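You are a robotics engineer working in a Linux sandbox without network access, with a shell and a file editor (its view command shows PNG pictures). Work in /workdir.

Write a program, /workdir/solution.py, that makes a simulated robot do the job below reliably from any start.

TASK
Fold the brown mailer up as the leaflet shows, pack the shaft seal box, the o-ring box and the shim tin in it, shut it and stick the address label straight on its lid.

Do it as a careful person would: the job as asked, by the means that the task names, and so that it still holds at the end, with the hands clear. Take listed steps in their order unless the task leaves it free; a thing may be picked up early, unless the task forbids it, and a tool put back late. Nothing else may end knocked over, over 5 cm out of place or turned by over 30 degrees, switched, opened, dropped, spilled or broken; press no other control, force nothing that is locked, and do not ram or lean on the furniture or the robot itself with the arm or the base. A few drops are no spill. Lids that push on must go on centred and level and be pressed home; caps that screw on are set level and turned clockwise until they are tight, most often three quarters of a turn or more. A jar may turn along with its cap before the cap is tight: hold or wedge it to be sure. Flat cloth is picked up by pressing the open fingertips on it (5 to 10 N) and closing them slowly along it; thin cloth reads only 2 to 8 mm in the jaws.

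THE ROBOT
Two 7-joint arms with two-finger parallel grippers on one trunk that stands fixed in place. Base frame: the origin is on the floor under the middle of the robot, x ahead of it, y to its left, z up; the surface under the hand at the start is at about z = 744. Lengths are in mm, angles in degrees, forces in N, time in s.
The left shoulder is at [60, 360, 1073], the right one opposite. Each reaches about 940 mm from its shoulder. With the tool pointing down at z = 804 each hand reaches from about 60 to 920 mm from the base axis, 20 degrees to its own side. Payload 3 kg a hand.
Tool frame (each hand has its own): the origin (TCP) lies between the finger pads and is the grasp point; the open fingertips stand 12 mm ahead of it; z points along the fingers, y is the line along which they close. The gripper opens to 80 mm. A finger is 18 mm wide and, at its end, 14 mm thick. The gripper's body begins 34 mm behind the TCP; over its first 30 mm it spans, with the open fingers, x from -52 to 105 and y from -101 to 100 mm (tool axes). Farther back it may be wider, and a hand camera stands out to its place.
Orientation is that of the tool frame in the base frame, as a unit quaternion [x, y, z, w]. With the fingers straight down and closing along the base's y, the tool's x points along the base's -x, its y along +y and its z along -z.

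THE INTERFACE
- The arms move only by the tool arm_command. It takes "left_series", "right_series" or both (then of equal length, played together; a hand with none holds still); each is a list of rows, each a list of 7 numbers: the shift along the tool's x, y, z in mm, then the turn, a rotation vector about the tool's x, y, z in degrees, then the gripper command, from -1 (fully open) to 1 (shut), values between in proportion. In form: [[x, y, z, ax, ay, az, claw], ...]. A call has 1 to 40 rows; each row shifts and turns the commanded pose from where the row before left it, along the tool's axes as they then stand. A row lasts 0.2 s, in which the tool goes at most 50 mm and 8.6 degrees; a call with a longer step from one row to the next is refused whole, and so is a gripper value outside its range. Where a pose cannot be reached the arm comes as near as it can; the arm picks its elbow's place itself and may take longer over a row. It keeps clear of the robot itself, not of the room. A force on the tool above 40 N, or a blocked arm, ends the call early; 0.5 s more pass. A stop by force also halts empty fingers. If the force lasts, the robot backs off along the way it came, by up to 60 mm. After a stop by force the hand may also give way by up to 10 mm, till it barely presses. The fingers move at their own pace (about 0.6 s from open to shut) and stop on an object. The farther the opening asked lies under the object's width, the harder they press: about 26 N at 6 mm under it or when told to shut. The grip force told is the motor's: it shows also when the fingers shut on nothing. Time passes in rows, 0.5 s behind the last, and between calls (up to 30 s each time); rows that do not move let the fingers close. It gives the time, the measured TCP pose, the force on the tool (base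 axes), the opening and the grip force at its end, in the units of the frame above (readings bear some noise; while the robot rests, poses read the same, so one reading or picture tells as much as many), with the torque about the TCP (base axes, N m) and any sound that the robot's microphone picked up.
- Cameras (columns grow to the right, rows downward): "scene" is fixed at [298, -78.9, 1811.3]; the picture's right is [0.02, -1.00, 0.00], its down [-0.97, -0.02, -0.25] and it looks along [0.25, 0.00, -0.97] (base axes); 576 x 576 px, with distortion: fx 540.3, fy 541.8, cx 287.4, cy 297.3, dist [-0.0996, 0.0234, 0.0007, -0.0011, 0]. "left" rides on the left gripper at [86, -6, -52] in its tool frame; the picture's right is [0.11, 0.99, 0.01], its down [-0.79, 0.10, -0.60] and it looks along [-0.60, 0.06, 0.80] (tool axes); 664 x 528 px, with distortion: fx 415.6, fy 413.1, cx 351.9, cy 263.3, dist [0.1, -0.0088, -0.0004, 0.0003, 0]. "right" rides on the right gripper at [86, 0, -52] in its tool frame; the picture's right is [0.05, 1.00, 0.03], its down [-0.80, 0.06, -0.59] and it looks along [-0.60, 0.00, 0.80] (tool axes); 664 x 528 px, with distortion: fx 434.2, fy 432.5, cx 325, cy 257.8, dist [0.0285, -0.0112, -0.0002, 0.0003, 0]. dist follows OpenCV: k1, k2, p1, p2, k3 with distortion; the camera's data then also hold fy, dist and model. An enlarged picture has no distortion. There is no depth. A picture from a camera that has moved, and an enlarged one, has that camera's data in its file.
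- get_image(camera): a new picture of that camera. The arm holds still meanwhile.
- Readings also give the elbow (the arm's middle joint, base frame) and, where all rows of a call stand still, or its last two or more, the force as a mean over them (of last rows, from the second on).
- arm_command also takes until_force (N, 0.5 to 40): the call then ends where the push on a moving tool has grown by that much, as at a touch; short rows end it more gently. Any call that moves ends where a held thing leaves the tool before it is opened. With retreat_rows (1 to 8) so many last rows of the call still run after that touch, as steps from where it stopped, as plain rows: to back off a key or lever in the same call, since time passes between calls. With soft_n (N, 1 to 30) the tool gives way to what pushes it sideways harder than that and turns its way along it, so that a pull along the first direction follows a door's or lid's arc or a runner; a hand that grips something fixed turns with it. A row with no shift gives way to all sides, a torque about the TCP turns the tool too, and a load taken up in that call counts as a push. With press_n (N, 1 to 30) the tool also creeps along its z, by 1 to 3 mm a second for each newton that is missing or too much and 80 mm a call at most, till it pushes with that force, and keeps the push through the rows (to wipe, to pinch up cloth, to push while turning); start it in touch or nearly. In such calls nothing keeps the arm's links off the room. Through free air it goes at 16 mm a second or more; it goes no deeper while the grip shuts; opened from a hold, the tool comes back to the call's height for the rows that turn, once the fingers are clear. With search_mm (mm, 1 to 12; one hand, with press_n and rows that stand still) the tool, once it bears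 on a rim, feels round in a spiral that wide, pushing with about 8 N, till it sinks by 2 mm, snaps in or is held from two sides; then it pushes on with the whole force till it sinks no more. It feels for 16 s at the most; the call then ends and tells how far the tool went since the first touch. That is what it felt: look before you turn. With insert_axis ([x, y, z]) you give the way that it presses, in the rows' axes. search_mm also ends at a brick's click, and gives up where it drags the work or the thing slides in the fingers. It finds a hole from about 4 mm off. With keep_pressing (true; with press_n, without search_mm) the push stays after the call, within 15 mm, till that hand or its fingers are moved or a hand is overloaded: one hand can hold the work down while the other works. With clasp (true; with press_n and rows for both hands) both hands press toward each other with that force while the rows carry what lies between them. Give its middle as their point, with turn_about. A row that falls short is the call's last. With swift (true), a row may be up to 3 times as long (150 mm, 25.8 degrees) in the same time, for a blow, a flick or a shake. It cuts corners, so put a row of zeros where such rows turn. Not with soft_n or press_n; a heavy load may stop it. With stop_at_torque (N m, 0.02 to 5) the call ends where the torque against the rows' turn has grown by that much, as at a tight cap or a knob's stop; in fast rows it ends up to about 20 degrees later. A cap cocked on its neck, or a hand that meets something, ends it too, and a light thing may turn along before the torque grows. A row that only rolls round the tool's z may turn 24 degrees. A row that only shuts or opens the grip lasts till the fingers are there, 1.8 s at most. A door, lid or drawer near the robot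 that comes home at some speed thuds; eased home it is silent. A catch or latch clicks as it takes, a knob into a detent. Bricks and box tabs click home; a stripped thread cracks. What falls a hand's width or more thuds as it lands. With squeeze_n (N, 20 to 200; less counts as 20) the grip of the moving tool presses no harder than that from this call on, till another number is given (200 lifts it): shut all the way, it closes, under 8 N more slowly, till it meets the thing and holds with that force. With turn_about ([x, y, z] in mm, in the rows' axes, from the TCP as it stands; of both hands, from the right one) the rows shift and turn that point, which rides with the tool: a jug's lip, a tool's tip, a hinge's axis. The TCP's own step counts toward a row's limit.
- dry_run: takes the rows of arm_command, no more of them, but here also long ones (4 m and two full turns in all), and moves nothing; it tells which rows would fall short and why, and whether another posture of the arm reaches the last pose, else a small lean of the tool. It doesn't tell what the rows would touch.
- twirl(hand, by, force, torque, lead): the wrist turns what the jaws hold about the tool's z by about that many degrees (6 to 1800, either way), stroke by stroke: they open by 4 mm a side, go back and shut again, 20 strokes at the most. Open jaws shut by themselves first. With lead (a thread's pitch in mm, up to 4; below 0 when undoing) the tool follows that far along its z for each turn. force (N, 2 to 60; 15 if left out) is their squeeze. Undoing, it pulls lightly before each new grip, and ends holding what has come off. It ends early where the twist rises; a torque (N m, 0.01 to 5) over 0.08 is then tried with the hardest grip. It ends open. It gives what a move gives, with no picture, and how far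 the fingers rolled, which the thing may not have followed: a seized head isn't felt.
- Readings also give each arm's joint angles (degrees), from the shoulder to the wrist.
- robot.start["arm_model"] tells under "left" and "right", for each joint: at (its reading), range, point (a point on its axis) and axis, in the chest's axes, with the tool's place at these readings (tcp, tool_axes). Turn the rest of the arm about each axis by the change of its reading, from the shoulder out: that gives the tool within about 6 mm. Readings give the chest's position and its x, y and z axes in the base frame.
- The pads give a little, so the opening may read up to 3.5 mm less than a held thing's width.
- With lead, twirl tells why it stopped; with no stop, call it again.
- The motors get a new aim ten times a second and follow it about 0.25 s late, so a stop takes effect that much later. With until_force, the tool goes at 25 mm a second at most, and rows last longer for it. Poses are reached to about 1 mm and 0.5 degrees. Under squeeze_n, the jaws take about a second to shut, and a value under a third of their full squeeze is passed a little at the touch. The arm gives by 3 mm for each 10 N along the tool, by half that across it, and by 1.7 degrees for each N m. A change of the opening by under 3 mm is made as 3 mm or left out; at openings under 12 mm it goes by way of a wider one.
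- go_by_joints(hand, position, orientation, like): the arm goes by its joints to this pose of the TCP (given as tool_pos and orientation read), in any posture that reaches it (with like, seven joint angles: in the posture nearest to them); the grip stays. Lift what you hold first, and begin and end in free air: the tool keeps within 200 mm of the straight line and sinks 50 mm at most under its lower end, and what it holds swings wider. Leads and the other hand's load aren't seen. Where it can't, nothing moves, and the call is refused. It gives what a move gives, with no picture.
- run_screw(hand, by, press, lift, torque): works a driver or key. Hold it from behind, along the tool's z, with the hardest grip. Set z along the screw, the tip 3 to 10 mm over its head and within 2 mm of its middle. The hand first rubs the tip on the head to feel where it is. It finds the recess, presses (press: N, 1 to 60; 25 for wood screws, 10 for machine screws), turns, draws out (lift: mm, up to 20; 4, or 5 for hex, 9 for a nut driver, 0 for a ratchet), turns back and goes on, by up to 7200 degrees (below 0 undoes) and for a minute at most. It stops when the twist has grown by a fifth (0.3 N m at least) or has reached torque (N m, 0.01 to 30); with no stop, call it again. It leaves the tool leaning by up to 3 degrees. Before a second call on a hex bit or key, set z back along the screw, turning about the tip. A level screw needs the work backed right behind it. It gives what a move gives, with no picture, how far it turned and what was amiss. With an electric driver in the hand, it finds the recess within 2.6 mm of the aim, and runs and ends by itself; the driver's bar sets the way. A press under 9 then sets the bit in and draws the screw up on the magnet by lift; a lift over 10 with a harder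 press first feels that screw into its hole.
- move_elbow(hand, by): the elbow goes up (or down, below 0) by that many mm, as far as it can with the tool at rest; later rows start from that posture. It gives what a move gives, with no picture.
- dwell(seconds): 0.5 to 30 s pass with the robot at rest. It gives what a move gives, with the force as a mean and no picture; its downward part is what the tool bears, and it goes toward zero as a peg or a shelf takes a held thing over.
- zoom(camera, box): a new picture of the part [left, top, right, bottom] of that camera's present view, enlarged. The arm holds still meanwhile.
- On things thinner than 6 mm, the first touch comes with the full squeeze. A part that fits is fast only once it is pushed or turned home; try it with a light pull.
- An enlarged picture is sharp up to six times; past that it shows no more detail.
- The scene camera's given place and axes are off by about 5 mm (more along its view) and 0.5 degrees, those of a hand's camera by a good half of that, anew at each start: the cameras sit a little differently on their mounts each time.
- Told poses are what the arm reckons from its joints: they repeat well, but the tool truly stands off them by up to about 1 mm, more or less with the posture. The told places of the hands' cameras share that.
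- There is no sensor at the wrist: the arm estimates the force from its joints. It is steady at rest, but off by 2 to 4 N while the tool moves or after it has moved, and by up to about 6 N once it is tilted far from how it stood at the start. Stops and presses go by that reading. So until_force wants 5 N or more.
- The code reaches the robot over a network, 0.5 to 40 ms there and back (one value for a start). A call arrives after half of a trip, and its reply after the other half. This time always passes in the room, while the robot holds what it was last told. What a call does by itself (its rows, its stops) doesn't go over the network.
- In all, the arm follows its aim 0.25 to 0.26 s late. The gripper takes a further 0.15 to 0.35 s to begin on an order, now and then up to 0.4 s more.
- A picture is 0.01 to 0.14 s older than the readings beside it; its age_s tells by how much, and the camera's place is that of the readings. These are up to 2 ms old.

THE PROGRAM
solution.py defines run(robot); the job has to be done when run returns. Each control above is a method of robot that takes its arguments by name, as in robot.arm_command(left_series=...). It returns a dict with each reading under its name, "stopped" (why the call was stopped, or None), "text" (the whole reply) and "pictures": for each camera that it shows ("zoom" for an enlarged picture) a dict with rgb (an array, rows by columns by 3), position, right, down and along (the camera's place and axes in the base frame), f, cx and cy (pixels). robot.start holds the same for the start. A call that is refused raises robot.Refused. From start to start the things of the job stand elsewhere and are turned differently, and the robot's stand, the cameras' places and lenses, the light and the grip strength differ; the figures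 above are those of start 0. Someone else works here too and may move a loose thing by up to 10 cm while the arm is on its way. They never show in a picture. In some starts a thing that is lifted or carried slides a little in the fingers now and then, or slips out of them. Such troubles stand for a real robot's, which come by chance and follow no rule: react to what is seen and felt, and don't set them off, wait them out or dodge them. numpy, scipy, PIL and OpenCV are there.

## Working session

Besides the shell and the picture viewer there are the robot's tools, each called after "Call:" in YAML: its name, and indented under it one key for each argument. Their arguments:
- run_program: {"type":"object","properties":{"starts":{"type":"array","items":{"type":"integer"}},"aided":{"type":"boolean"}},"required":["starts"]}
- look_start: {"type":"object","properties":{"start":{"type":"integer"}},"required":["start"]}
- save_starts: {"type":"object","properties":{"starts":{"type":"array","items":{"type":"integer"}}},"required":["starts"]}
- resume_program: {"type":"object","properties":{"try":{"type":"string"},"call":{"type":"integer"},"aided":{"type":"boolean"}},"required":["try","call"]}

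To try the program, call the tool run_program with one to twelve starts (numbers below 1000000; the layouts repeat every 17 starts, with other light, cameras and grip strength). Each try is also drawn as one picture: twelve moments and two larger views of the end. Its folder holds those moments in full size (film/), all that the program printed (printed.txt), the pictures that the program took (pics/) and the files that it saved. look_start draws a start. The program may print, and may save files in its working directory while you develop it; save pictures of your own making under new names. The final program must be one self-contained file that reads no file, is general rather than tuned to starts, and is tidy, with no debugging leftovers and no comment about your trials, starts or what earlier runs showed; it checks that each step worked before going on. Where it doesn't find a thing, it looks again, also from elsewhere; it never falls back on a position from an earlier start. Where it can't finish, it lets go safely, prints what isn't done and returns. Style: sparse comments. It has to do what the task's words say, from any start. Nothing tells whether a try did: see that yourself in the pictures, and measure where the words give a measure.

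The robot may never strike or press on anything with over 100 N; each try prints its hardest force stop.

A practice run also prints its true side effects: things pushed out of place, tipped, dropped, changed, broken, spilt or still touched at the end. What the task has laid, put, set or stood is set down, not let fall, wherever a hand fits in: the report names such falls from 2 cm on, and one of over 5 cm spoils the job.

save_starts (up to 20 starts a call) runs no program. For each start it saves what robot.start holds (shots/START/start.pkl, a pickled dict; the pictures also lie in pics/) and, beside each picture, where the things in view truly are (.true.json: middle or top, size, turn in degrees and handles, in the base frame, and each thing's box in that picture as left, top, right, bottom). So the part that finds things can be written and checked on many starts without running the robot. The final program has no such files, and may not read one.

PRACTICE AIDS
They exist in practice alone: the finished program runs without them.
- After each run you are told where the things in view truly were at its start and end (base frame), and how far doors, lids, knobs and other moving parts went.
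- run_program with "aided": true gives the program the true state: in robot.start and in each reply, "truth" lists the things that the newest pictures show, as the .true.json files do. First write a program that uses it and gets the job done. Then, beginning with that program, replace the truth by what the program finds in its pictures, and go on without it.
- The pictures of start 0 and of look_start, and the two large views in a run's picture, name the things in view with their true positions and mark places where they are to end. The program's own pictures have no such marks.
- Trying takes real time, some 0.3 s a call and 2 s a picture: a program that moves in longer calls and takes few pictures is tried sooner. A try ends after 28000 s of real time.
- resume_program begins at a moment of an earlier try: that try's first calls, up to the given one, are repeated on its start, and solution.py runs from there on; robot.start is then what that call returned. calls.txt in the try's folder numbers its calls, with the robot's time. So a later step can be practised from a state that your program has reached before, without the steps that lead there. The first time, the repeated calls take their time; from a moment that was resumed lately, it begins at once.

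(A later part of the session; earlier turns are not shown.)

View /workdir/tmp/ends_125.png

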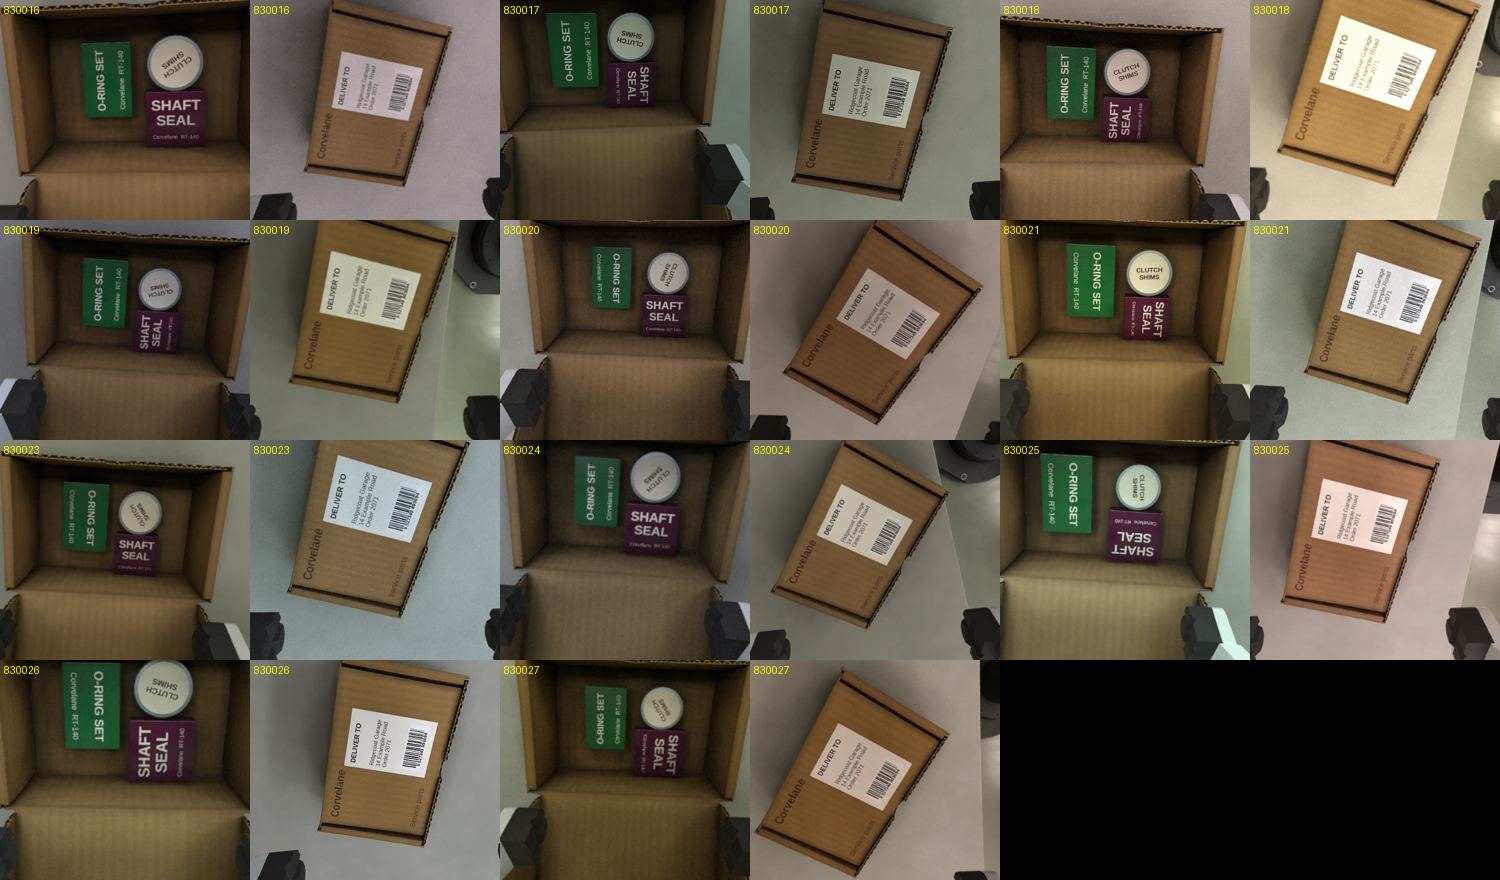

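```bash
cd /workdir && cat src/e_bench.py
```

```text
# ---------------------------------------------------------------- the bench

class Thing:
    """A part or the label: its size and, once it is found, the pose of the middle of its underside."""

    def __init__(self, name, colour, size, spread, period):
        self.name, self.colour, self.spread, self.period = name, colour, spread, period
        self.size = self.usual = np.array(size, float)
        self.T = self.grip = None

    def outline(self, size, T):
        length, width, height = size
        if self.period:
            return [(block(length, width, 0, height), T)]
        return [(disc(0.87 * width, -0.2, 0), up(T, height))]

    def body(self):
        length, width, height = self.size
        return [(block(length, width, 0, height, 20) if self.period else disc(width, 0, height), self.T)]

    def find(self, views, around, span, behind=(), lift=0.3, least=0.5):
        """Looks for it within `span` of a point of the surface that it lies on; the first view leads.

        Tells the share of its outline that is seen, or 0 if that is nowhere above `least`.
        """
        top = self.size[2] * Z
        yaws = np.arange(0, self.period or 1, 10)
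        best = 0
        for score, guess in search(views[0], self.colour, self.outline(self.size, pose(-top)), around + top,
                                   span, yaws, 2, 8 if self.period else 4, 5):
            x, share, count = fit(views, self.colour, lambda x: self.outline(x[4:], level(*x[:4])),
                                  np.r_[guess[:3] - top, guess[3], self.usual], np.r_[9, 9, lift, 15, self.spread],
                                  (8, 5, 3, 2), behind)
            if score > 0.1 and count > 25 and share > max(best, least) and (np.abs(x[4:] - self.usual) < 10).all():
                best, self.T, self.size = share, level(*x[:4]), x[4:]
            if best > 0.75:
                break
        return best


class Bench:
    """What is known of the work place, and the ways to look at it and to get about in it."""

    MIDDLE, SPAN = np.array([580.0, 50, 0]), (420, 650)

    def __init__(self, robot):
        self.robot, self.arms = robot, Arms(robot)
        self.mounts = {camera: np.zeros(6) for camera in ("scene", *HANDS)}
        self.white = {}
        self.scene = View("scene", robot.start["pictures"]["scene"], np.zeros(6), np.zeros((0, 4)))
        self.z, self.M, self.table = 744.0, None, None
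        self.felt = {}  # how much higher than z each hand feels the table
        self.folds = {name: 0.0 for name in list(PANELS)[1:]}
        self.doubtful = {}  # the ranges of folds that may be far from where they were last seen
        self.parts = [Thing("shaft seal box", purpleness, (51, 51, 18), (3, 3, 0.7), 90),
                      Thing("o-ring box", greenness, (69, 45, 17), (4, 3, 0.7), 180),
                      Thing("shim tin", tinness, (47, 47, 17), (3, 3, 0.7), 0)]
        self.loose, self.carried = list(self.parts), None
        self.label = Thing("address label", paleness, (60, 85, 0.2), (0.7, 0.7, 0.001), 180)

    def mailer(self):
        return [] if self.M is None else mailer_body(self.M, self.folds)

    def part_bodies(self, but=None):
        return [slab for part in self.loose if part.T is not None and part is not but for slab in part.body()]

    def screens(self):
        return self.mailer() + [self.arms.fixtures["leaflet"]]

    def depth(self, points):
        return apply(inv(self.table), points)[..., 0]

    # Looking

    def view(self, camera, around=None, radius=290):
        if camera == "scene" and around is not None:
            uv = self.scene.project(around + radius * np.vstack([np.eye(3), -X, -Y]) * [1, 1, 0.7])
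            side = min(np.ptp(uv, axis=0).max() + 10, self.scene.size.min())
            corner = np.clip((uv.min(0) + uv.max(0) - side) / 2, 0, self.scene.size - side).astype(int)
            box = np.r_[corner, corner + int(side)].tolist()
            picture = self.robot.zoom(camera=camera, box=box)["pictures"]["zoom"]
        else:
            picture = self.robot.get_image(camera=camera)["pictures"][camera]
        view = View(camera, picture, self.mounts[camera], np.vstack([self.arms.balls(h)[0] for h in HANDS]))
        if camera in self.white:
            view.rgb /= self.white[camera]
        else:
            self.balance(view)
        return view

    def balance(self, view):
        bare = np.array([(x, y, self.z) for x in range(440, 740, 12) for y in range(-250, 600, 12)])
        colour = view.usual_colour(bare[~view.covered(self.mailer(), bare, True)])
        self.white[view.camera] = self.white.get(view.camera, 1) * colour
        view.rgb /= colour

    def overview(self):
        for h, s in OUTWARD.items():
            self.travel(h, hand((480, 480 * s, 1070), (-0.8, 0.6 * s)))
        self.arms.move({h: [hand((200, 760 * s, 1070), (-0.34, 0.94 * s))] for h, s in OUTWARD.items()})
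        view = self.view("scene")
        self.arms.move({h: [hand((480, 480 * s, 1070), (-0.5, 0.87 * s))] for h, s in OUTWARD.items()})
        return view

    def search_mailer(self, view):
        (score, x), = search(view, brownness, mailer_body(pose(), self.folds), self.MIDDLE + (self.z + 1.5) * Z,
                             np.add(self.SPAN, 100), np.arange(-180, 180, 4), 5, 20)
        return level(*x) if score > 0.35 else None

    def fit_mailer(self, views, M, folds):
        names = list(self.folds)

        def build(x):
            return mailer_body(level(x[0], x[1], self.z + 1.5, x[2]), dict(zip(names, x[3:])))

        spread = [3 if abs(folds[name]) > 3 else 0.6 for name in names]
        x, share, count = fit(views, brownness, build, [*M[:2, 3], yaw_of(M), *folds.values()], [20, 20, 10, *spread],
                              behind=[*self.part_bodies(), *self.arms.fixtures.values()])
        return share * min(1, count / 80), level(x[0], x[1], self.z + 1.5, x[2]), dict(zip(names, x[3:]))

    def explain(self, views, M, folds, doubtful):
        """Fits the mailer with these folds, and again if other angles of the doubtful ones look likelier."""
        first = share, M, folds = self.fit_mailer(views, M, folds)
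        for name, (low, high) in doubtful.items():
            angle = scan(views, M, folds, name, np.r_[folds[name], np.arange(low, high, 4)])
            if abs(angle - folds[name]) > 5:
                folds = {**folds, name: angle}
        second = first if folds is first[2] else self.fit_mailer(views, M, folds)
        return second if second[0] > share - 0.015 else first

    def look(self, *mishaps):
        """Brings the mailer's pose and folds up to date; each mishap gives other folds that it may have."""
        views = [self.view(camera, apply(self.M, (0, 60, 0))) for camera in self.mounts]
        fits = [self.explain(views, self.M, {**self.folds, **other}, self.doubtful) for other in ({}, *mishaps)]
        if max(found[0] for found in fits) < 0.75:
            views.append(self.view("scene"))
            loose = {name: (angle - 40, angle + 41) for name, angle in self.folds.items() if abs(angle) > 3}
            for start in (fits[0][1], self.search_mailer(views[-1])):
                if start is not None:
                    fits.append(self.explain(views, start, self.folds, {**loose, **self.doubtful}))
        share, M, folds = max(fits, key=lambda found: found[0])
        require(share > 0.45, "the mailer is not seen as expected")
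        self.M, self.doubtful = M, {}
        self.folds.update(folds)

    def gaze(self, point, camera, lean, distance):
        """A hand pose from which its camera looks at the point."""
        return hand(point, camera, lean * unit(camera), (86 - 0.5 * distance, 0, 0.866 * distance - 52))

    def peer(self, h, point, camera, lean, distance):
        """A view of the point from a hand that leans about so, as far as that is easy."""
        changes = np.arange(-30, 31, 10)
        poses = np.array([self.gaze(point, camera, lean + change, distance) for change in changes])
        self.travel(h, poses[np.argmin(self.arms.strain({h: poses}, {h: 80})[0] + np.abs(changes) / 10)], 80)
        return self.view(h)

    def ready(self, h):
        centre = self.MIDDLE + self.z * Z if self.M is None else apply(self.M, (0, 40, 30))
        return self.gaze(np.r_[max(centre[0], 520), centre[1:]], (-0.2, OUTWARD[h]), 22, 500)

    def stand_back(self):
        for h in HANDS:
            self.travel(h, self.ready(h), 80)

    def survey(self):
        first, wide = self.view("scene"), self.overview()
        wide.fill(first)
        self.balance(wide)
        self.M = self.search_mailer(wide)
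        for h in HANDS:
            if self.M is None:
                self.M = self.search_mailer(self.peer(h, self.MIDDLE + self.z * Z, (0, OUTWARD[h]), -10, 560))
                self.travel(h, self.ready(h))
        require(self.M is not None, "the blank is not found")
        self.white = {"scene": self.white["scene"]}
        self.balance(wide)
        self.calibrate(wide)
        self.table = find_table([wide, *map(self.view, HANDS)], self.z)
        beyond = self.depth(self.footprint([self.M])[..., :3]).max()
        leaflet, T = find_leaflet(wide, self.table, beyond)
        wall = self.table @ pose((self.depth(T[:3, 3]) + 130) * X)
        self.arms.fixtures.update(leaflet=(leaflet, T), wall=(block(40, 2400, 0, 600, 400), wall))
        self.bare = [wide, self.peer("left", (590, 490, self.z), (-0.7, 0.7), -25, 480)]
        self.stand_back()
        for part in self.parts:
            self.hunt(part, 0, self.bare)
        self.first_places = [part.T for part in self.parts]
        self.hunt(self.label, 75, [wide])
        self.measure_label()
        self.stand_back()

    def measure_label(self):
        """Measures the label on its feeder, whose dark top lies beyond the label's head."""
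        label, was = self.label, self.label.T[:3, 3]
        views = [self.peer("right", was, camera, 0, 230) for camera in ((0, -1), (-1, -0.5))]
        require(label.find(views, was, (170, 170), lift=3), "the label is not on its feeder")
        head, foot = (np.mean([view.plan(label.T, np.arange(-50, 51, 5), way * np.arange(50, 90, 5))[0]
                               for view in views]) for way in (1, -1))
        if head > foot:
            label.T = label.T @ level(0, 0, 0, 180)
        self.arms.fixtures["feeder"] = (block(122, 122, -75, 2, 50), label.T @ pose(39 * Y))
        self.arms.fixtures["label"] = (block(60, 85, -5, 2, 50), label.T)

    def calibrate(self, wide):
        """Feels the table's height and fits each camera's offset on its mount to views of the flat blank."""
        centre = apply(self.M, (0, 60, 0))
        self.stand_back()
        views = [wide] + [self.view(camera, centre) for camera in self.mounts]
        for h, s in OUTWARD.items():
            for camera, lean, distance in (((-1, 0), -20, 380), ((0, s), -10, 280), ((0.9, 0.44 * s), -15, 340)):
                views.append(self.peer(h, centre, camera, lean, distance))
            self.travel(h, self.ready(h))

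        def mounts(x):
            return dict(zip(self.mounts, x[4:].reshape(3, 6)))

        def match(views, M, leeway=20, tilt=(0, 0, 0)):
            x, share, _ = fit(views, brownness, lambda x: mailer_body(level(*x[:4]), {}),
                              np.r_[M[:3, 3], yaw_of(M), 0, 0, 0, tilt, np.zeros(12)],
                              np.r_[20, 20, leeway, 10, np.repeat([6, 0.5, 3, 0.3, 3, 0.3], 3)], (20, 10, 4, 2, 2),
                              mounts=mounts)
            return share, level(*x[:4]), mounts(x)

        def adjust(M, leeway):
            tilt = np.degrees(np.cross(sight, unit(apply(inv(wide.told) @ M, (0, 60, 0)))))
            share, *found = match(views, M, leeway, tilt)
            require(share > 0.8, "the views of the blank do not agree")
            self.M, self.mounts = found
            self.z = self.arms.table = self.M[2, 3] - 1.5

        # The hands' cameras are the truer ones: they place the blank first, and the scene camera is aimed by it.
        sight = unit(apply(inv(wide.C), centre))
        guesses = [M for M in (self.M, *map(self.search_mailer, views[2:4])) if M is not None]
        adjust(max((match(views[2:], M) for M in guesses), key=lambda found: found[0])[1], 20)
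        spot = hand(apply(self.M, (0, 90, 1.5)), (-1, -1))
        self.travel("right", up(spot, 50), 0)
        rise = self.arms.feel({"right": spot})["right"]
        self.arms.go("right", up(spot, 50), mm=10)
        self.travel("right", self.ready("right"), 80)
        adjust(up(self.M, rise), 0.05)

    def tour(self):
        """Views of all of the table, each taken only when it is asked for."""
        for h, x, y in (("left", -120, 300), ("left", 130, 300), ("left", 20, 0), ("right", -20, -320)):
            view = self.peer(h, self.MIDDLE + [x, y, self.z], (-1, OUTWARD[h]), -20, 400)
            self.travel(h, self.ready(h))
            yield view
        yield self.overview()

    def hunt(self, thing, height, views=()):
        """Looks for a thing in these views and then in new ones, until it is clearly seen."""
        middle, best = self.MIDDLE + (self.z + height) * Z, 0.5
        for view in itertools.chain(views, self.tour()):
            best = max(best, thing.find([view], middle, self.SPAN, self.screens(), least=best))
            if best > 0.75:
                break
        require(best > 0.5, f"the {thing.name} is not found")

    # Getting about

    def travel(self, h, goal, gap=None, mm=45, tries=3):
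        """Takes a hand to a pose in free air, round whatever is in the way."""
        arms, body = self.arms, self.mailer() + self.part_bodies()
        gap = arms.gap[h] if gap is None else gap

        def escape():
            return (any(arms.unwind(h, T, body) for T in (arms.aim[h], shift(arms.aim[h], 40, 0, 120), self.ready(h)))
                    or arms.unwind(h, self.ready(h), body, stretch=45))

        if arms.chain[h].slack(arms.joints(h)) < 0:
            escape()
        start, ways = arms.aim[h], []
        lifts = [(0, 0), (0, 50), (50, 0), (50, 50), (0, 110), (110, 0)]
        lifts += [(z - np.array([start[2, 3], goal[2, 3]])).clip(0)
                  for z in (max(start[2, 3], goal[2, 3]), self.z + 170, self.z + 290)]
        for rise, fall in lifts:
            a, b = up(start, rise), up(goal, fall)
            ways += [[a, b, goal], [a, *arms.chain[h].curve(arms.joints(h), a, b), b, goal]]
        for rise, fall in lifts[-3:]:
            ways += [[shift(start, x, y * OUTWARD[h], rise), shift(goal, x, y * OUTWARD[h], fall), goal]
                     for x, y in ((60, 0), (-40, 80))]
        ways += [[self.ready(h), goal], [a, self.ready(h), b, goal]]
        ways = [[T for before, T in zip([start] + way, way) if not np.allclose(T, before)] or [goal] for way in ways]
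        ways += [[back(start, 50)] + way for way in ways]
        try:
            arms.go(h, arms.choose(h, ways, max(gap, arms.gap[h]), body), gap=gap, mm=mm)
        except OutOfReach:
            if tries == 1 or not escape():
                raise
            self.travel(h, goal, gap, mm, tries - 1)
        arms.swing_elbow(h, goal)
        arms.unwind(h, goal, body)

    def footprint(self, frames):
        """Points on the mailer at each of the frames. Once both sides stand, its lid needs room to swing back."""
        folds = {**self.folds, "lid": -80, "tuck": 70} if self.folds["rim", -1] > 75 else self.folds
        points = np.vstack([apply(T, slab.edge[::7]) for slab, T in mailer_body(pose(), folds)])
        return np.array([np.c_[apply(M, points), np.zeros(len(points))] for M in frames])

    def rate(self, places, moments):
        """How awkward the moments are with the mailer at each place; the worse places are only rated in part."""
        outline = self.footprint(places)
        floor = np.array([self.depth(apply(M, PANELS["floor"][3].corners)).min() for M in places])
        room = clearance(outline, self.arms.fixtures.values())
        cost = ((25 - room).clip(0) / 4) ** 2 + 6 * (8 - room).clip(0) + ((20 - floor).clip(0) / 6) ** 2
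        cost += 1.5 * sum(clearance(outline, part.body()) < 30 for part in self.loose)
        strain, pending = np.zeros(len(places)), np.ones((len(moments), len(places)), bool)
        while (due := pending & (cost + strain < (cost + strain).min() + 12)).any():
            k = due.sum(1).argmax()
            tools = {h: places[due[k]] @ T for h, T in moments[k][0].items()}
            strain[due[k]] = np.hypot(strain[due[k]], self.arms.strain(tools, moments[k][1])[0])
            pending[k] &= ~due[k]
        return cost + strain

    def best_place(self, moments, places=None):
        if places is None:
            places = [level(x, y, self.z + 1.5, yaw) for x in range(380, 640, 30) for y in range(-110, 340, 30)
                      for yaw in range(-120, -59, 15)] + [self.M]
        places = np.array(places)
        cost = self.rate(places, moments)
        cost += [np.linalg.norm(M[:3, 3] - self.M[:3, 3]) / 100 + (wrap(yaw_of(M) + 90) / 20) ** 2
                 + max(0, M[1, 3] - 220) / 12 - 2 * np.allclose(M, self.M) for M in places]
        return places[cost.argmin()], cost.min()

    def route(self, goal):
        """Poses along which the mailer slides to the goal, clear of the fixtures and on the table."""
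        middle = pose(50 * Y)
        a, b = (self.M @ middle)[:3, 3], (goal @ middle)[:3, 3]
        turn = wrap(yaw_of(goal) - yaw_of(self.M))
        best = (np.inf, None)
        for bulge in [(x, y, 0) for x in range(-90, 91, 30) for y in range(-60, 151, 30)]:
            length = np.linalg.norm(b - a) + 2 * np.linalg.norm(bulge)
            if 0.03 * length > best[0]:
                continue
            frames = [level(*(a + t * (b - a) + np.sin(np.pi * t) * np.array(bulge)),
                            yaw_of(self.M) + turn * t * t * (3 - 2 * t)) @ inv(middle)
                      for t in np.linspace(0, 1, 4 + int(length / 25 + abs(turn) / 6))]
            room = clearance(self.footprint(frames), self.arms.fixtures.values())
            wanted = np.minimum(min(35, room[-1]), room[0] + 4 * np.arange(len(room)))
            brink = 95 - self.depth([apply(M, 50 * Y) for M in frames]).min()
            cost = max(0, (wanted - room).max()) + max(0, brink) + 0.03 * length
            if cost < best[0]:
                best = (cost, frames)
        return np.array(best[1])

    # Handling the parts

    def above(self, T, rise):
        """Raises a pose of the left hand. Near its shoulder the hand also leans out, to spare the elbow."""
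        out = (apply(T, -200 * Z) - self.arms.chain["left"].points[0]) * [1, 1, 0]
        lean = np.clip((375 - np.linalg.norm(out)) / 3.3, 0, min(rise / 2.5, 20))
        return up(hinge(T[:3, 3], np.cross(Z, out), lean) @ T, rise)

    def grasp(self, part, leans):
        """The easiest grip on a part: its cost, the hand's pose, the part's width and the opening."""
        turns = {180: (0, 180), 90: (0, 90, 180, 270), 0: range(0, 360, 20)}[part.period]
        options = []
        choices = [(turn, lean) for turn in turns for lean in leans]
        tools = np.array([part.T @ hand((part.size[2] - 8) * Z, cs(turn), np.multiply(lean, cs(turn)))
                          for turn, lean in choices])
        strains = sum(self.arms.strain({"left": poses}, {"left": 80})[0]
                      for poses in (tools, [self.above(T, 80) for T in tools]))
        for (turn, lean), T, strain in zip(choices, tools, strains):
            width = part.size[0 if part.period and turn % 180 else 1]
            awkward = strain + abs(lean) - T[:3, 0] @ [-1.5, 1, 0]
            for play in (16, 9):
                room = clearance(hand_balls(T[None], width + play), self.mailer() + self.part_bodies(part))[0]
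                options.append((awkward + max(0, 6 - room) ** 2 - play / 4, T, width, min(80, width + play)))
        return min(options, key=lambda option: option[0])

    def pick(self, part, leans=(0,)):
        """Grips a part, unless the mailer leaves no room for the hand; tells whether it did."""
        arms, h, still = self.arms, "left", False
        self.travel("right", self.ready("right"), 80)
        for looks_left in (4, 3, 2, 1, 0):
            _, T, width, gap = self.grasp(part, leans)
            if clearance(hand_balls(np.array([T, self.above(T, 50)]), gap), self.mailer()).min() < -3:
                return False
            if still or not looks_left:
                break
            self.travel(h, self.above(T, 80), 80)
            was = part.T[:3, 3] * [1, 1, 0] + self.z * Z
            if part.find([self.view(h)], was, (170, 170), self.screens()):
                still = np.linalg.norm(part.T[:3, 3] - was) < 15
            else:
                self.hunt(part, 0)
        self.travel(h, self.above(T, 80), gap)
        arms.go(h, [self.above(T, 50), self.above(T, 20)])
        arms.go(h, T, mm=7, deg=3)
        arms.go(h, gap=0, rest=6, squeeze_n=20)
        require(abs(arms.width(h) + 1.5 - width) < 5, f"the {part.name} is not gripped")
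        self.carried, part.grip = part, inv(part.T) @ T
        return True

    def bring(self, way, **how):
        part, width = self.carried, self.arms.width("left")
        self.arms.go("left", way, **how)
        if self.arms.width("left") < width - 6:
            self.release()
            raise Slipped(f"the {part.name} slipped out")

    def release(self):
        self.arms.go("left", gap=self.arms.width("left") + 9, rest=3, squeeze_n=200)
        self.carried = None

    def set_down(self, goal):
        part = self.carried
        start, end = self.arms.aim["left"], goal @ part.grip
        swept = np.c_[np.linspace(start[:2, 3], end[:2, 3], 20), np.tile([self.z + 60, 45], (20, 1))]
        height = max(start[2, 3], end[2, 3] + (30 if clearance(swept[None], self.mailer())[0] > 0 else 90))
        self.bring([self.above(T, height - T[2, 3]) for T in (start, end)] + [up(end, 10)], mm=25)
        self.bring(up(end, 0.5), mm=4)
        self.release()
        part.T = goal
        self.arms.go("left", self.above(end, 70), mm=25)

    def make_room(self, balls, margin):
        """Moves the parts that lie near the balls to free spots on the left."""
        balls = balls.reshape(1, -1, 4)
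        unmoved, leans = list(self.loose), (0, 14, -14)
        while blocking := [part for part in unmoved if clearance(balls, part.body())[0] < margin]:
            part = min(blocking, key=lambda part: self.grasp(part, leans)[0])
            unmoved.remove(part)
            if self.pick(part, leans):
                self.set_down(self.free_spot(part, balls[0], margin))

    def free_spot(self, part, balls, margin):
        spots = np.array([(x, y, self.z) for x in range(320, 800, 20) for y in range(200, 600, 20)])
        spots = spots[self.depth(spots) > 75]
        rings = np.vstack([np.c_[r * np.transpose(cs(np.arange(0, 360, 20))), np.zeros(18)] for r in (35, 70)])
        patch = spots[:, None] + rings
        known = [(Slab([(-60, -60), (60, -60), (60, 60), (-60, 60)], 0, 30, 50), T) for T in self.first_places]
        free = np.zeros(patch.shape[:2], bool)
        for view in self.bare:
            tint = np.log(view.sample(view.rgb, patch))
            plain = (np.abs(tint[..., 1]) < 0.5) & (tint[..., 2] - tint[..., 0] < 0.15)
            free |= view.sees(patch) & (plain | view.covered(known, patch, True))
        cost = 150.0 * (~free).sum(1)
        around = np.c_[spots + 9 * Z, np.full(len(spots), 45)][:, None]
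        room = apart(around, balls[None, balls[:, 2] - balls[:, 3] < self.z + 20 + margin])
        cost += 20 * (margin + 5 - room).clip(0) - np.minimum(room, 140) - 0.3 * spots[:, 1]
        cost += 20 * (32 - clearance(around, self.part_bodies(part) + list(self.arms.fixtures.values()))).clip(0)
        cost += 0.3 * np.linalg.norm(spots - part.T[:3, 3], axis=1)
        carrying = [[pose(t * (spot - part.T[:3, 3])) @ self.arms.aim["left"] for spot in spots] for t in (0.5, 1)]
        for tools in (*carrying, [hand(spot + 50 * Z, (-1, 1)) for spot in spots]):
            cost += 10 * self.arms.strain({"left": tools}, {"left": 80})[0]
        return pose(spots[cost.argmin()], part.T[:3, :3])

    def clear_for(self, route, moments, margin=20):
        hands = [hand_balls((route[-1] @ T)[None], gaps[h])[0] for poses, gaps in moments for h, T in poses.items()]
        outline = self.footprint(route).reshape(-1, 4) + [0, 0, 0, margin - 15]
        shade = [(*apply(route[-1], (x, y, 0)), 100) for x in (-55, 55) for y in range(-20, 161, 45)]
        self.make_room(np.vstack([outline, shade, *hands]), 15)


class Crew:
    """Both hands at work on one side of the mailer: 1 for its right, -1 for its left."""

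    def __init__(self, bench, side):
        self.bench, self.side = bench, side
        self.hands = HANDS[::-side]
        self.held = None

    def play(self, script):
        for role, way, how in script:
            if role is None:
                self.bench.look()
                continue
            how = dict(how)
            frame = self.held if role == HOLDER and self.held is not None else self.bench.M
            way = None if way is None else frame @ mirrored(way, self.side)
            if how.pop("free", False):
                self.held = None
            if how.pop("far", False):
                self.bench.travel(self.hands[role], way[0], **how)
            else:
                self.bench.arms.go(self.hands[role], way, **how)

    def approach(self, grip):
        return key_moments([hold(back(grip, 50), gap=70)], self.side)

    def reach_cost(self, grip):
        return self.bench.rate(self.bench.M[None], self.approach(grip))[0]

    def take(self, grip, script, later=(), press=0, **bent):
        """Takes the mailer at grip() and carries it to where the script and some later moments are easiest."""
        bench, partner = self.bench, Crew(self.bench, -self.side)
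        if self.reach_cost(grip()) > partner.reach_cost(grip()) + 8:
            partner.take(grip, [], self.approach(grip()), **bent)
            partner.play(leave(partner.grip))
            bench.doubtful.update({name: (60, 95) for name in bent})
        moments = key_moments([hold(grip(), gap=0)] + script, self.side)
        place, _ = bench.best_place([*moments, *self.approach(grip()), *later])
        bench.clear_for(bench.route(place), moments)
        self.carry(grip, place)
        bench.folds.update(bent)
        self.play([hold(up(self.grip, -press)), LOOK])

    def carry(self, grip, place):
        bench, holder = self.bench, self.hands[HOLDER]
        self.rest(WORKER)
        self.play([hold(back(grip(), 50), gap=70, far=True), LOOK])
        self.grip, self.front = grip(), bench.folds["front"]
        self.play([hold([back(self.grip, 50), self.grip], mm=25), hold(gap=0, rest=3)])
        require(1 < bench.arms.width(holder) < 14, "the mailer's wall is not gripped")
        self.held = bench.M
        if np.abs(np.concatenate(step(bench.M, place))).max() > 5:
            tools = bench.route(place) @ mirrored(self.grip, self.side)
            bench.arms.go(holder, [*up(tools, 3), tools[-1]], mm=12, deg=3)
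            self.held = bench.M = place
            require(bench.arms.width(holder) > 1, "the mailer slipped out")
            self.rest(WORKER)

    def rest(self, role):
        self.bench.travel(self.hands[role], self.bench.ready(self.hands[role]), 80)

    @contextmanager
    def folding(self, expected, *mishaps):
        """Afterwards, stands back and measures the folds; `expected` gives each one's usual angle and its range."""
        try:
            yield
        finally:
            self.bench.doubtful.update({name: angles[1:] for name, angles in expected.items() if angles[1:]})
        self.bench.folds.update({name: angles[0] for name, angles in expected.items()})
        for role in (WORKER, HOLDER)[:1 if self.held is not None else 2]:
            self.rest(role)
        self.bench.look(*mishaps)
```

```bash
cd /workdir && cat src/f_job.py
```

```text
# ---------------------------------------------------------------- the job

def slide(bench, route):
    """Slides the flat blank, caged between two fingertips, as far along the route as one cage reaches."""
    arms, options = bench.arms, []
    cameras = [cs(angle) for angle in range(0, 360, 30)]

    def worth(cost):
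        count = np.argmax(np.r_[cost, np.inf] > max(16, cost[0] + 4))
        return count - 0.1 * cost[:count].mean() - 3 * max(0, cost[0] - 21) - 200 * (count < 2), count

    for cage in CAGES:
        tips = {}
        for h, corner in zip(HANDS, cage):
            tips[h] = corner, max(cameras, key=lambda camera: worth(
                arms.strain({h: route @ cage_tip(corner, camera, 2)}, {h: 0})[0]
                + 3 - 3 * OUTWARD[h] * route[:, 1, :2] @ camera))
        tools = {h: route @ cage_tip(*tips[h], 2) for h in HANDS}
        cost = arms.strain(tools, dict.fromkeys(HANDS, 0))[0]
        cost += 60 * (0.6 - unit((tools["left"] - tools["right"])[:, :3, 3])[:, 1]).clip(0)
        options.append((worth(cost), tips))
    (score, count), tips = max(options, key=lambda option: option[0])
    require(score > -150, "there is no way to slide the blank")

    def at(frames, play, height):
        frames = np.reshape(frames, (-1, 4, 4))
        return {h: up(frames @ cage_tip(*tips[h], play), height + bench.felt.get(h, 0)) for h in HANDS}

    bench.make_room(np.vstack([hand_balls(T, 0) for T in at(route[:count], 7, 0).values()]), 12)
    bench.stand_back()
    for h, T in at(route[0], 7, 50).items():
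        bench.travel(h, T[0], 0)
    bench.look()
    if np.abs(np.concatenate(step(bench.M, route[0]))).max() > 6:
        return
    if unfelt := {h: T[0] for h, T in at(bench.M, 7, 0).items() if h not in bench.felt}:
        # A tip that is far off has come down on the card or past the table's edge.
        bench.felt.update({h: rise for h, rise in arms.feel(unfelt).items() if abs(rise) < 1.8})
    arms.move(at(bench.M, 7, 8), mm=20)
    arms.move(at(bench.M, 7, 1.2), mm=2, rest=1)
    stations = [bench.M, *route[1:count]]
    for i in range(0, count, 4):
        arms.move(at(stations[i:i + 4], 2, 1.2), mm=5, deg=2)
        bench.M = stations[i:i + 4][-1]
        if any(arms.at(h)[2, 3] > arms.aim[h][2, 3] + 1.3 for h in HANDS):  # a tip has ridden up on the card
            break
    arms.move(at(bench.M, 6, 4), mm=3)
    arms.move(at(bench.M, 6, 30), mm=15)
    bench.stand_back()
    bench.look()


def raise_front_wall(bench):
    script = front_script(128)
    plans = []
    for side in (1, -1):
        lip = pose((55 * side, -121.5, 0))
        places = [bench.table @ level(-25, y, 1.5, yaw) @ inv(lip) for y in range(-300, 400, 20)
                  for yaw in (-100, -90, -80)]
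        moments = key_moments(script, side) + key_moments([work(cage_tip((1, -1), (1, 0), 2))], side)
        plans.append((*bench.best_place(moments, [M for M in places if M[1, 3] > -130]), side, lip, moments))
    goal, _, side, lip, moments = min(plans, key=lambda plan: plan[1])
    for _ in range(8):
        offset, turn = step(bench.M, goal)
        if np.linalg.norm(offset) < 15 and abs(turn[2]) < 5 and -35 < bench.depth((bench.M @ lip)[:3, 3]) < -18:
            break
        route = bench.route(goal @ pose(4 * unit(-step(goal, bench.M)[0] * [1, 1, 0])))  # the cage has some play
        bench.clear_for(route, moments, 40)
        slide(bench, route)
    else:
        raise Trouble("the blank does not come to the table's edge")
    crew = Crew(bench, side)
    bench.stand_back()
    with crew.folding({"front": (75, 0, 110)}):
        crew.play(script)
    require(bench.folds["front"] > 60, "the front wall does not stand")


def easier_crew(bench, grip, script, sequels=([],)):
    """The crew for a script, and the one of some sets of later moments that goes best with it."""
    def cost(crew, later):
        moments = key_moments([hold(grip)] + script, crew.side) + later
        return bench.best_place(moments)[1] + min(crew.reach_cost(grip), 16)

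    return min(((Crew(bench, side), later) for side in (1, -1) for later in sequels), key=lambda pair: cost(*pair))


def raise_back_wall(bench):
    folds = bench.folds
    creasing = {side: key_moments(back_over_script(42, 156), side) for side in (1, -1)}

    def grip():
        return front_grip(folds["front"], lean=-5)

    if folds["back"] < 25:
        crew, later = easier_crew(bench, grip(), back_lift_script(folds["front"]), creasing.values())
        crew.take(grip, back_lift_script(folds["front"]), later)
        with crew.folding({"back": (40, 0, 90)}):
            crew.play(back_lift_script(crew.front))
        require(folds["back"] > 25, "the back wall did not come up")
    crew = Crew(bench, min(creasing, key=lambda side: bench.rate(bench.M[None], creasing[side])[0]))
    with crew.folding({"back": (88, 20, 125), "lid": (4, -15, 50), "front": (folds["front"], 40, 110),
                       ("back ear", 1): (-14,), ("back ear", -1): (-14,)}):
        crew.play(back_over_script(min(folds["back"], 80), 156 if folds["back"] < 65 else 159))
    require(80 < folds["back"] < 108, "the back wall does not stand")


def lock_tabs(crew):
    """Holds the liner upright in jaws that just touch it and pushes its tabs into their slots."""
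    arms, gap = crew.bench.arms, 9
    for depth in (15, 13, 12, 11, 11, 10, 10, 10, 9, 9):
        if "click" not in arms.heard:
            crew.play([work(astride(10), gap=gap, rest=4), work(astride(10, depth), mm=2, rest=3)])
            gap = np.clip(gap + (-1 if arms.width(crew.hands[WORKER]) > 9.9 else 1), 5, 10)
            crew.play([work(astride(10), gap=16, rest=2)])
    crew.play([work(gap=40), work(astride(12, 120))])
    require("click" in arms.heard, "the side wall's tabs did not click home")


def fold_side(bench, side):
    folds, crew = bench.folds, Crew(bench, side)
    second = folds["rim", -side] > 75
    if folds["rim", side] > 75 and folds["side", side] > 82:
        return
    foot, front = (-94, 90) if second else (-226, 87)
    plan = ear_script(-1, 88) + ear_script(1, 88) + side_script(front, foot) + roll_script(48)
    plan += lid_back_script(4) if second else lid_forward_script(4)
    crew.take(lambda: front_grip(front), plan, press=4, front=front)
    with crew.folding({"back": (87, 66, 100), "lid": (-12 if second else 4, -35, 25), "tuck": (5, -20, 30),
                       ("front ear", side): (84, 0, 130), ("back ear", side): (84, -16, 130)}):
        if second and folds["lid"] > -6:
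            crew.play(lid_back_script(folds["lid"]))
            folds["lid"] = -12
        for end, name, wall in ((-1, "front ear", min(front, 89)), (1, "back ear", min(folds["back"], 90))):
            if folds[name, side] < 60:
                crew.play(ear_script(end, wall))
        if not second:
            crew.play(lid_forward_script(folds["lid"]))
    require(min(folds["front ear", side], folds["back ear", side]) > 60, "an ear is not folded in")
    if folds["side", side] < 28:
        with crew.folding({("side", side): (48, 0, 95)}):
            crew.play(side_script(front, foot))
        require(folds["side", side] > 28, "the side wall did not come up")
    with crew.folding({"front": (90,), "back": (88,), ("front ear", side): (90,), ("back ear", side): (90,),
                       ("side", side): (90, 30, 95)}):
        bench.arms.heard = ""
        crew.play((roll_script if folds["liner", side] < 35 else reroll_script)(folds["side", side]))
        folds.update({("side", side): 51, ("rim", side): 45, ("liner", side): 65})
        lock_tabs(crew)
        folds.update({(name, side): 90 for name in ("side", "rim", "liner")})
        crew.play(leave(front_grip(90)))
    require(folds["side", side] > 82, "the side wall is not locked")


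def lid_angle(folds):
    return folds["lid"] + folds["back"] - 88


def crease_tuck(bench):
    folds = bench.folds

    def script():
        return tuck_script(lid_angle(folds), folds["tuck"], 134 if folds["tuck"] < 40 else 137)

    crew, _ = easier_crew(bench, SIDE_GRIP, script())
    crew.take(lambda: SIDE_GRIP, script(), press=4)
    with crew.folding({"lid": (-72, -105, 10), "tuck": (78, 0, 125)}):
        crew.play(script() + leave(SIDE_GRIP))
    require(folds["tuck"] > 65 and folds["lid"] < -50, "the tuck flap is not creased")


def crease_wing(bench, side):
    folds, crew = bench.folds, Crew(bench, side)

    def script():
        return wing_script(lid_angle(folds), 160 if folds["wing", side] < 40 else 165)

    crew.take(lambda: UPRIGHT_GRIP, [hold([SIDE_GRIP, UPRIGHT_GRIP])] * (side > 0) + script(), press=4)
    with crew.folding({"lid": (folds["lid"], -105, -40), ("wing", side): (88, 0, 125)}):
        crew.play(script() + leave(UPRIGHT_GRIP))
    require(folds["wing", side] > 80, "a wing of the lid is not creased")


def make_way(bench, part):
    """Draws the mailer away from a part."""
    toward = unit(apply(inv(bench.M), part.T[:3, 3]) * [1, 1, 0])
    crew = Crew(bench, 1 if toward[0] > 0 else -1)
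    places = [bench.M @ pose(-100 * rot(Z, angle) @ toward) for angle in range(-60, 61, 20)]
    crew.carry(lambda: UPRIGHT_GRIP, bench.best_place(crew.approach(UPRIGHT_GRIP), places)[0])
    crew.play(leave(UPRIGHT_GRIP) + [LOOK])


def put_in(bench, part):
    seal, rings, tin = bench.parts
    slots = {seal: (-27, 56.5 - seal.size[:2].mean() / 2, 4), rings: (31, -5, 0),
             tin: (-27, 55.5 - seal.size[:2].mean() - tin.size[1] / 2, 4)}
    x, y, play = slots[part]
    if not bench.pick(part):
        make_way(bench, part)
        require(bench.pick(part), f"the {part.name} lies too close to the mailer")
    start = part.T @ part.grip
    over = hand((x, y - play, 95))
    lifted = bench.above(start, bench.z + 125 - start[2, 3])
    bench.bring(bench.above(start, 30), mm=25)
    turn = np.mean([90 + wrap(yaw_of(T) - 90) for T in (start, bench.M @ over)])
    ways = [[lifted, hand(apply(bench.M, (-150, by, 110)), cs(turn)), bench.M @ over] for by in (-60, -25, 10)]
    bench.bring(bench.arms.choose("left", ways, 80, bench.mailer()), mm=35)
    bench.look()
    bench.bring(bench.M @ np.array([over, hand((x, y - play, 36))]), mm=20)
    bench.bring(bench.M @ np.array([hand((x, y - play, 21.5)), hand((x, y, 21.5))]), mm=5, rest=1)
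    bench.release()
    bench.arms.go("left", bench.M @ np.array([hand((x, y, 80)), hand((x, 0, 130))]), mm=25)


def pack(bench, part):
    try:
        put_in(bench, part)
    except Slipped as mishap:
        print(f"While packing, {mishap}")
    view = bench.peer("left", bench.M[:3, 3], -bench.M[:2, 1], -22, 260)
    found = part.find([view], apply(bench.M, 1.5 * Z), (130, 130), lift=1)
    bench.look()
    require(found and (np.abs(apply(inv(bench.M), part.T[:3, 3])[:2]) < (70, 45)).all(),
            f"the {part.name} is not in the mailer")
    bench.loose.remove(part)


def shut_lid(bench):
    folds, crew = bench.folds, Crew(bench, 1)
    script = shut_script if lid_angle(folds) < 10 else reshut_script
    if script is shut_script:
        bench.label.grip = side, swivel = label_reach(bench)
        labelling = key_moments(sum(label_scripts(LABEL_X * side, 0, swivel), []) + press_script(LABEL_X * side), side)
        crew.take(lambda: SIDE_GRIP, script(lid_angle(folds)), labelling, press=4)
    shut = {"lid": (90, -70, 92), "tuck": (90, 50, 92), "back": (90,), ("wing", 1): (90,), ("wing", -1): (90,)}
    with crew.folding(shut, {"lid": 45, "tuck": 68}):
        if lid_angle(folds) < 80:
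            crew.play(script(lid_angle(folds)))
    require(lid_angle(folds) > 80, "the lid is not shut")


def label_reach(bench):
    """Which side's hand fetches the label, and how far it turns about its closing line to reach the feeder."""
    arms, swivels, options = bench.arms, np.arange(0, 56, 5), []
    for side, h in ((1, "right"), (-1, "left")):
        chain, cost = arms.chain[h], swivels / 10 - side
        for y, z, away in ((-28, 7, 0), (-28, 7, 50), (0, 100, 0)):
            tools = mirrored([back(label_hand(0, y, z, swivel), away) for swivel in swivels], side)
            q, miss = chain.solve(bench.label.T @ tools)
            balls = chain.balls(q, 46)
            room = np.minimum(clearance(balls, [arms.fixtures["stand"]]), apart(balls, arms.chain[OTHER[h]].shoulder))
            cost += (18 - chain.slack(q)).clip(0) + miss + (25 - room).clip(0)
            cost += (np.abs(q - chain.EASY).max(1) - 130).clip(0)
        options.append((cost.min(), side, swivels[cost.argmin()]))
    return min(options)[1:]


def peel_label(bench):
    arms, label = bench.arms, bench.label
    bench.stand_back()
    before = label.T
    bench.measure_label()
    if np.linalg.norm(step(before, label.T)[0]) > 30:
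        label.grip = label_reach(bench)
    side, swivel = label.grip
    h = HANDS[::-side][WORKER]

    def at(y, z):
        return label.T @ mirrored(label_hand(0, y, z, swivel), side)[0]

    if h == "left":
        bench.travel("right", hand((330, -720, 1070), (-0.34, -0.94)))
    bench.travel(h, up(back(at(-28, 7), 50), 10), 46)
    del arms.fixtures["label"]
    feeder = arms.fixtures.pop("feeder")
    try:
        arms.go(h, [back(at(-28, 7), 40), at(-28, 7)], mm=12)
        for gap, y, z in ((12, -28, 7), (12, -23, 14), (0, -23, 14)):
            arms.go(h, at(y, z), gap=gap, mm=4, rest=3)
        arms.go(h, at(-3, 64), mm=5, rest=1)
        bench.carried = label
        arms.go(h, at(0, 110), mm=25)
    finally:
        arms.fixtures["feeder"] = feeder


def label_skew(bench, crew, swivel):
    """Shows the label to the other hand's camera and tells how far it sits aside, ahead and turned in the jaws."""
    shown = up(label_lay(LABEL_X * crew.side, swivel, 71), 30)
    root = pose(apply(bench.M @ mirrored(shown, crew.side)[0], 12 * Z), bench.M[:3, :3])

    def build(x):
        return bench.label.outline(bench.label.size, root @ pose(R=rot(X, x[4])) @ level(*x[:4]) @ pose(28.5 * Y))

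    for camera, lean in (((-0.6, 1), -5), ((-1, 0.4), 5), ((-0.3, 1), 10)):
        crew.play([work(shown, gap=0, far=True),
                   hold(bench.gaze((LABEL_X * crew.side, 8, 125), camera, lean, 320), gap=80, far=True)])
        x, share, count = fit([bench.view(crew.hands[HOLDER])], whiteness, build, (0, 0, 0, 0, -45), (8, 8, 1, 12, 3),
                              (16, 8, 4, 2))
        if share > 0.5 and count > 20:
            return x[[0, 1, 3]]
    bench.carried = None
    raise Trouble("the label is not in the jaws")


def stick_label(bench):
    label = bench.label
    if bench.carried is not label:
        peel_label(bench)
    side, swivel = label.grip
    crew = Crew(bench, side)
    aside, ahead, turned = label_skew(bench, crew, swivel)
    laying, leaving = label_scripts(side * (LABEL_X - aside), np.clip(1.5 - ahead, -12, 12), swivel - side * turned)
    crew.play(laying)
    bench.carried = None
    try:
        crew.play(leaving)
    except Trouble:
        bench.stand_back()


def press_home(bench):
    """Presses label and lid down and measures the label, whose slope tells whether the lid stays shut."""
    label, (side, _) = bench.label, bench.label.grip

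    def build(x):
        return label.outline(label.size, bench.M @ hinge(59 * Y + 63 * Z, X, -x[3]) @ level(x[0], x[1], 64.5, x[2]))

    Crew(bench, side).play(press_script(side * LABEL_X))
    bench.stand_back()
    bench.look()
    top, label.colour = apply(bench.M, (LABEL_X, 0, 64.5)), whiteness
    views = [bench.peer("right", top, (0, -1), -15, 240), bench.view("left")]
    require(label.find(views, top, (120, 120), lift=3), "the label is not seen on the lid")
    seen = inv(bench.M) @ label.T
    x, y, turn, gape = fit(views, whiteness, build, (*seen[:2, 3], yaw_of(seen), 0), (9, 9, 5, 8), (12, 8, 5, 3, 2))[0]
    require(gape < 1, "the lid springs up")
    require(abs(x) < 50 and abs(y) < 14 and abs(wrap(turn, 180)) < 5, "the label is askew")


def let_go(bench, keep=None):
    arms = bench.arms
    if bench.carried in bench.parts:
        bench.set_down(bench.carried.T)
    if keep is None or bench.carried is not keep:
        for h in HANDS:
            if arms.gap[h] == 0 and arms.width(h) > 1:
                arms.go(h, gap=arms.width(h) + 20, rest=3, squeeze_n=200)
        bench.stand_back()


def plan(bench):
    return [("find the things", Bench.survey),
            ("raise the front wall", raise_front_wall),
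            ("raise the back wall", raise_back_wall),
            ("fold and lock the right side", fold_side, 1),
            ("fold and lock the left side", fold_side, -1),
            ("crease the tuck flap", crease_tuck),
            ("crease the left wing", crease_wing, -1),
            ("crease the right wing", crease_wing, 1),
            *[(f"pack the {part.name}", pack, part) for part in bench.parts],
            ("shut the lid", shut_lid),
            ("lay the label on the lid", stick_label),
            ("press label and lid down", press_home)]


def persist(bench, name, action, *details):
    """Tries a step until it works, or the same thing has gone wrong three times."""
    troubles = []
    while len(troubles) < 9 and all(troubles.count(trouble) < 3 for trouble in troubles):
        try:
            if troubles:
                let_go(bench, bench.label)
                if bench.table is not None:
                    bench.look()
            return action(bench, *details)
        except (Trouble, ValueError, bench.robot.Refused) as trouble:
            print(f"Trying to {name}: {trouble}")
            troubles.append(str(trouble))
    raise Stuck


def run(robot):
    bench = Bench(robot)
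    steps = plan(bench)
    try:
        while steps:
            persist(bench, *steps[0])
            steps.pop(0)
    except Stuck:
        print("Not done:", "; ".join(name for name, *_ in steps))
    with suppress(Stuck):
        persist(bench, "let go", let_go)
```

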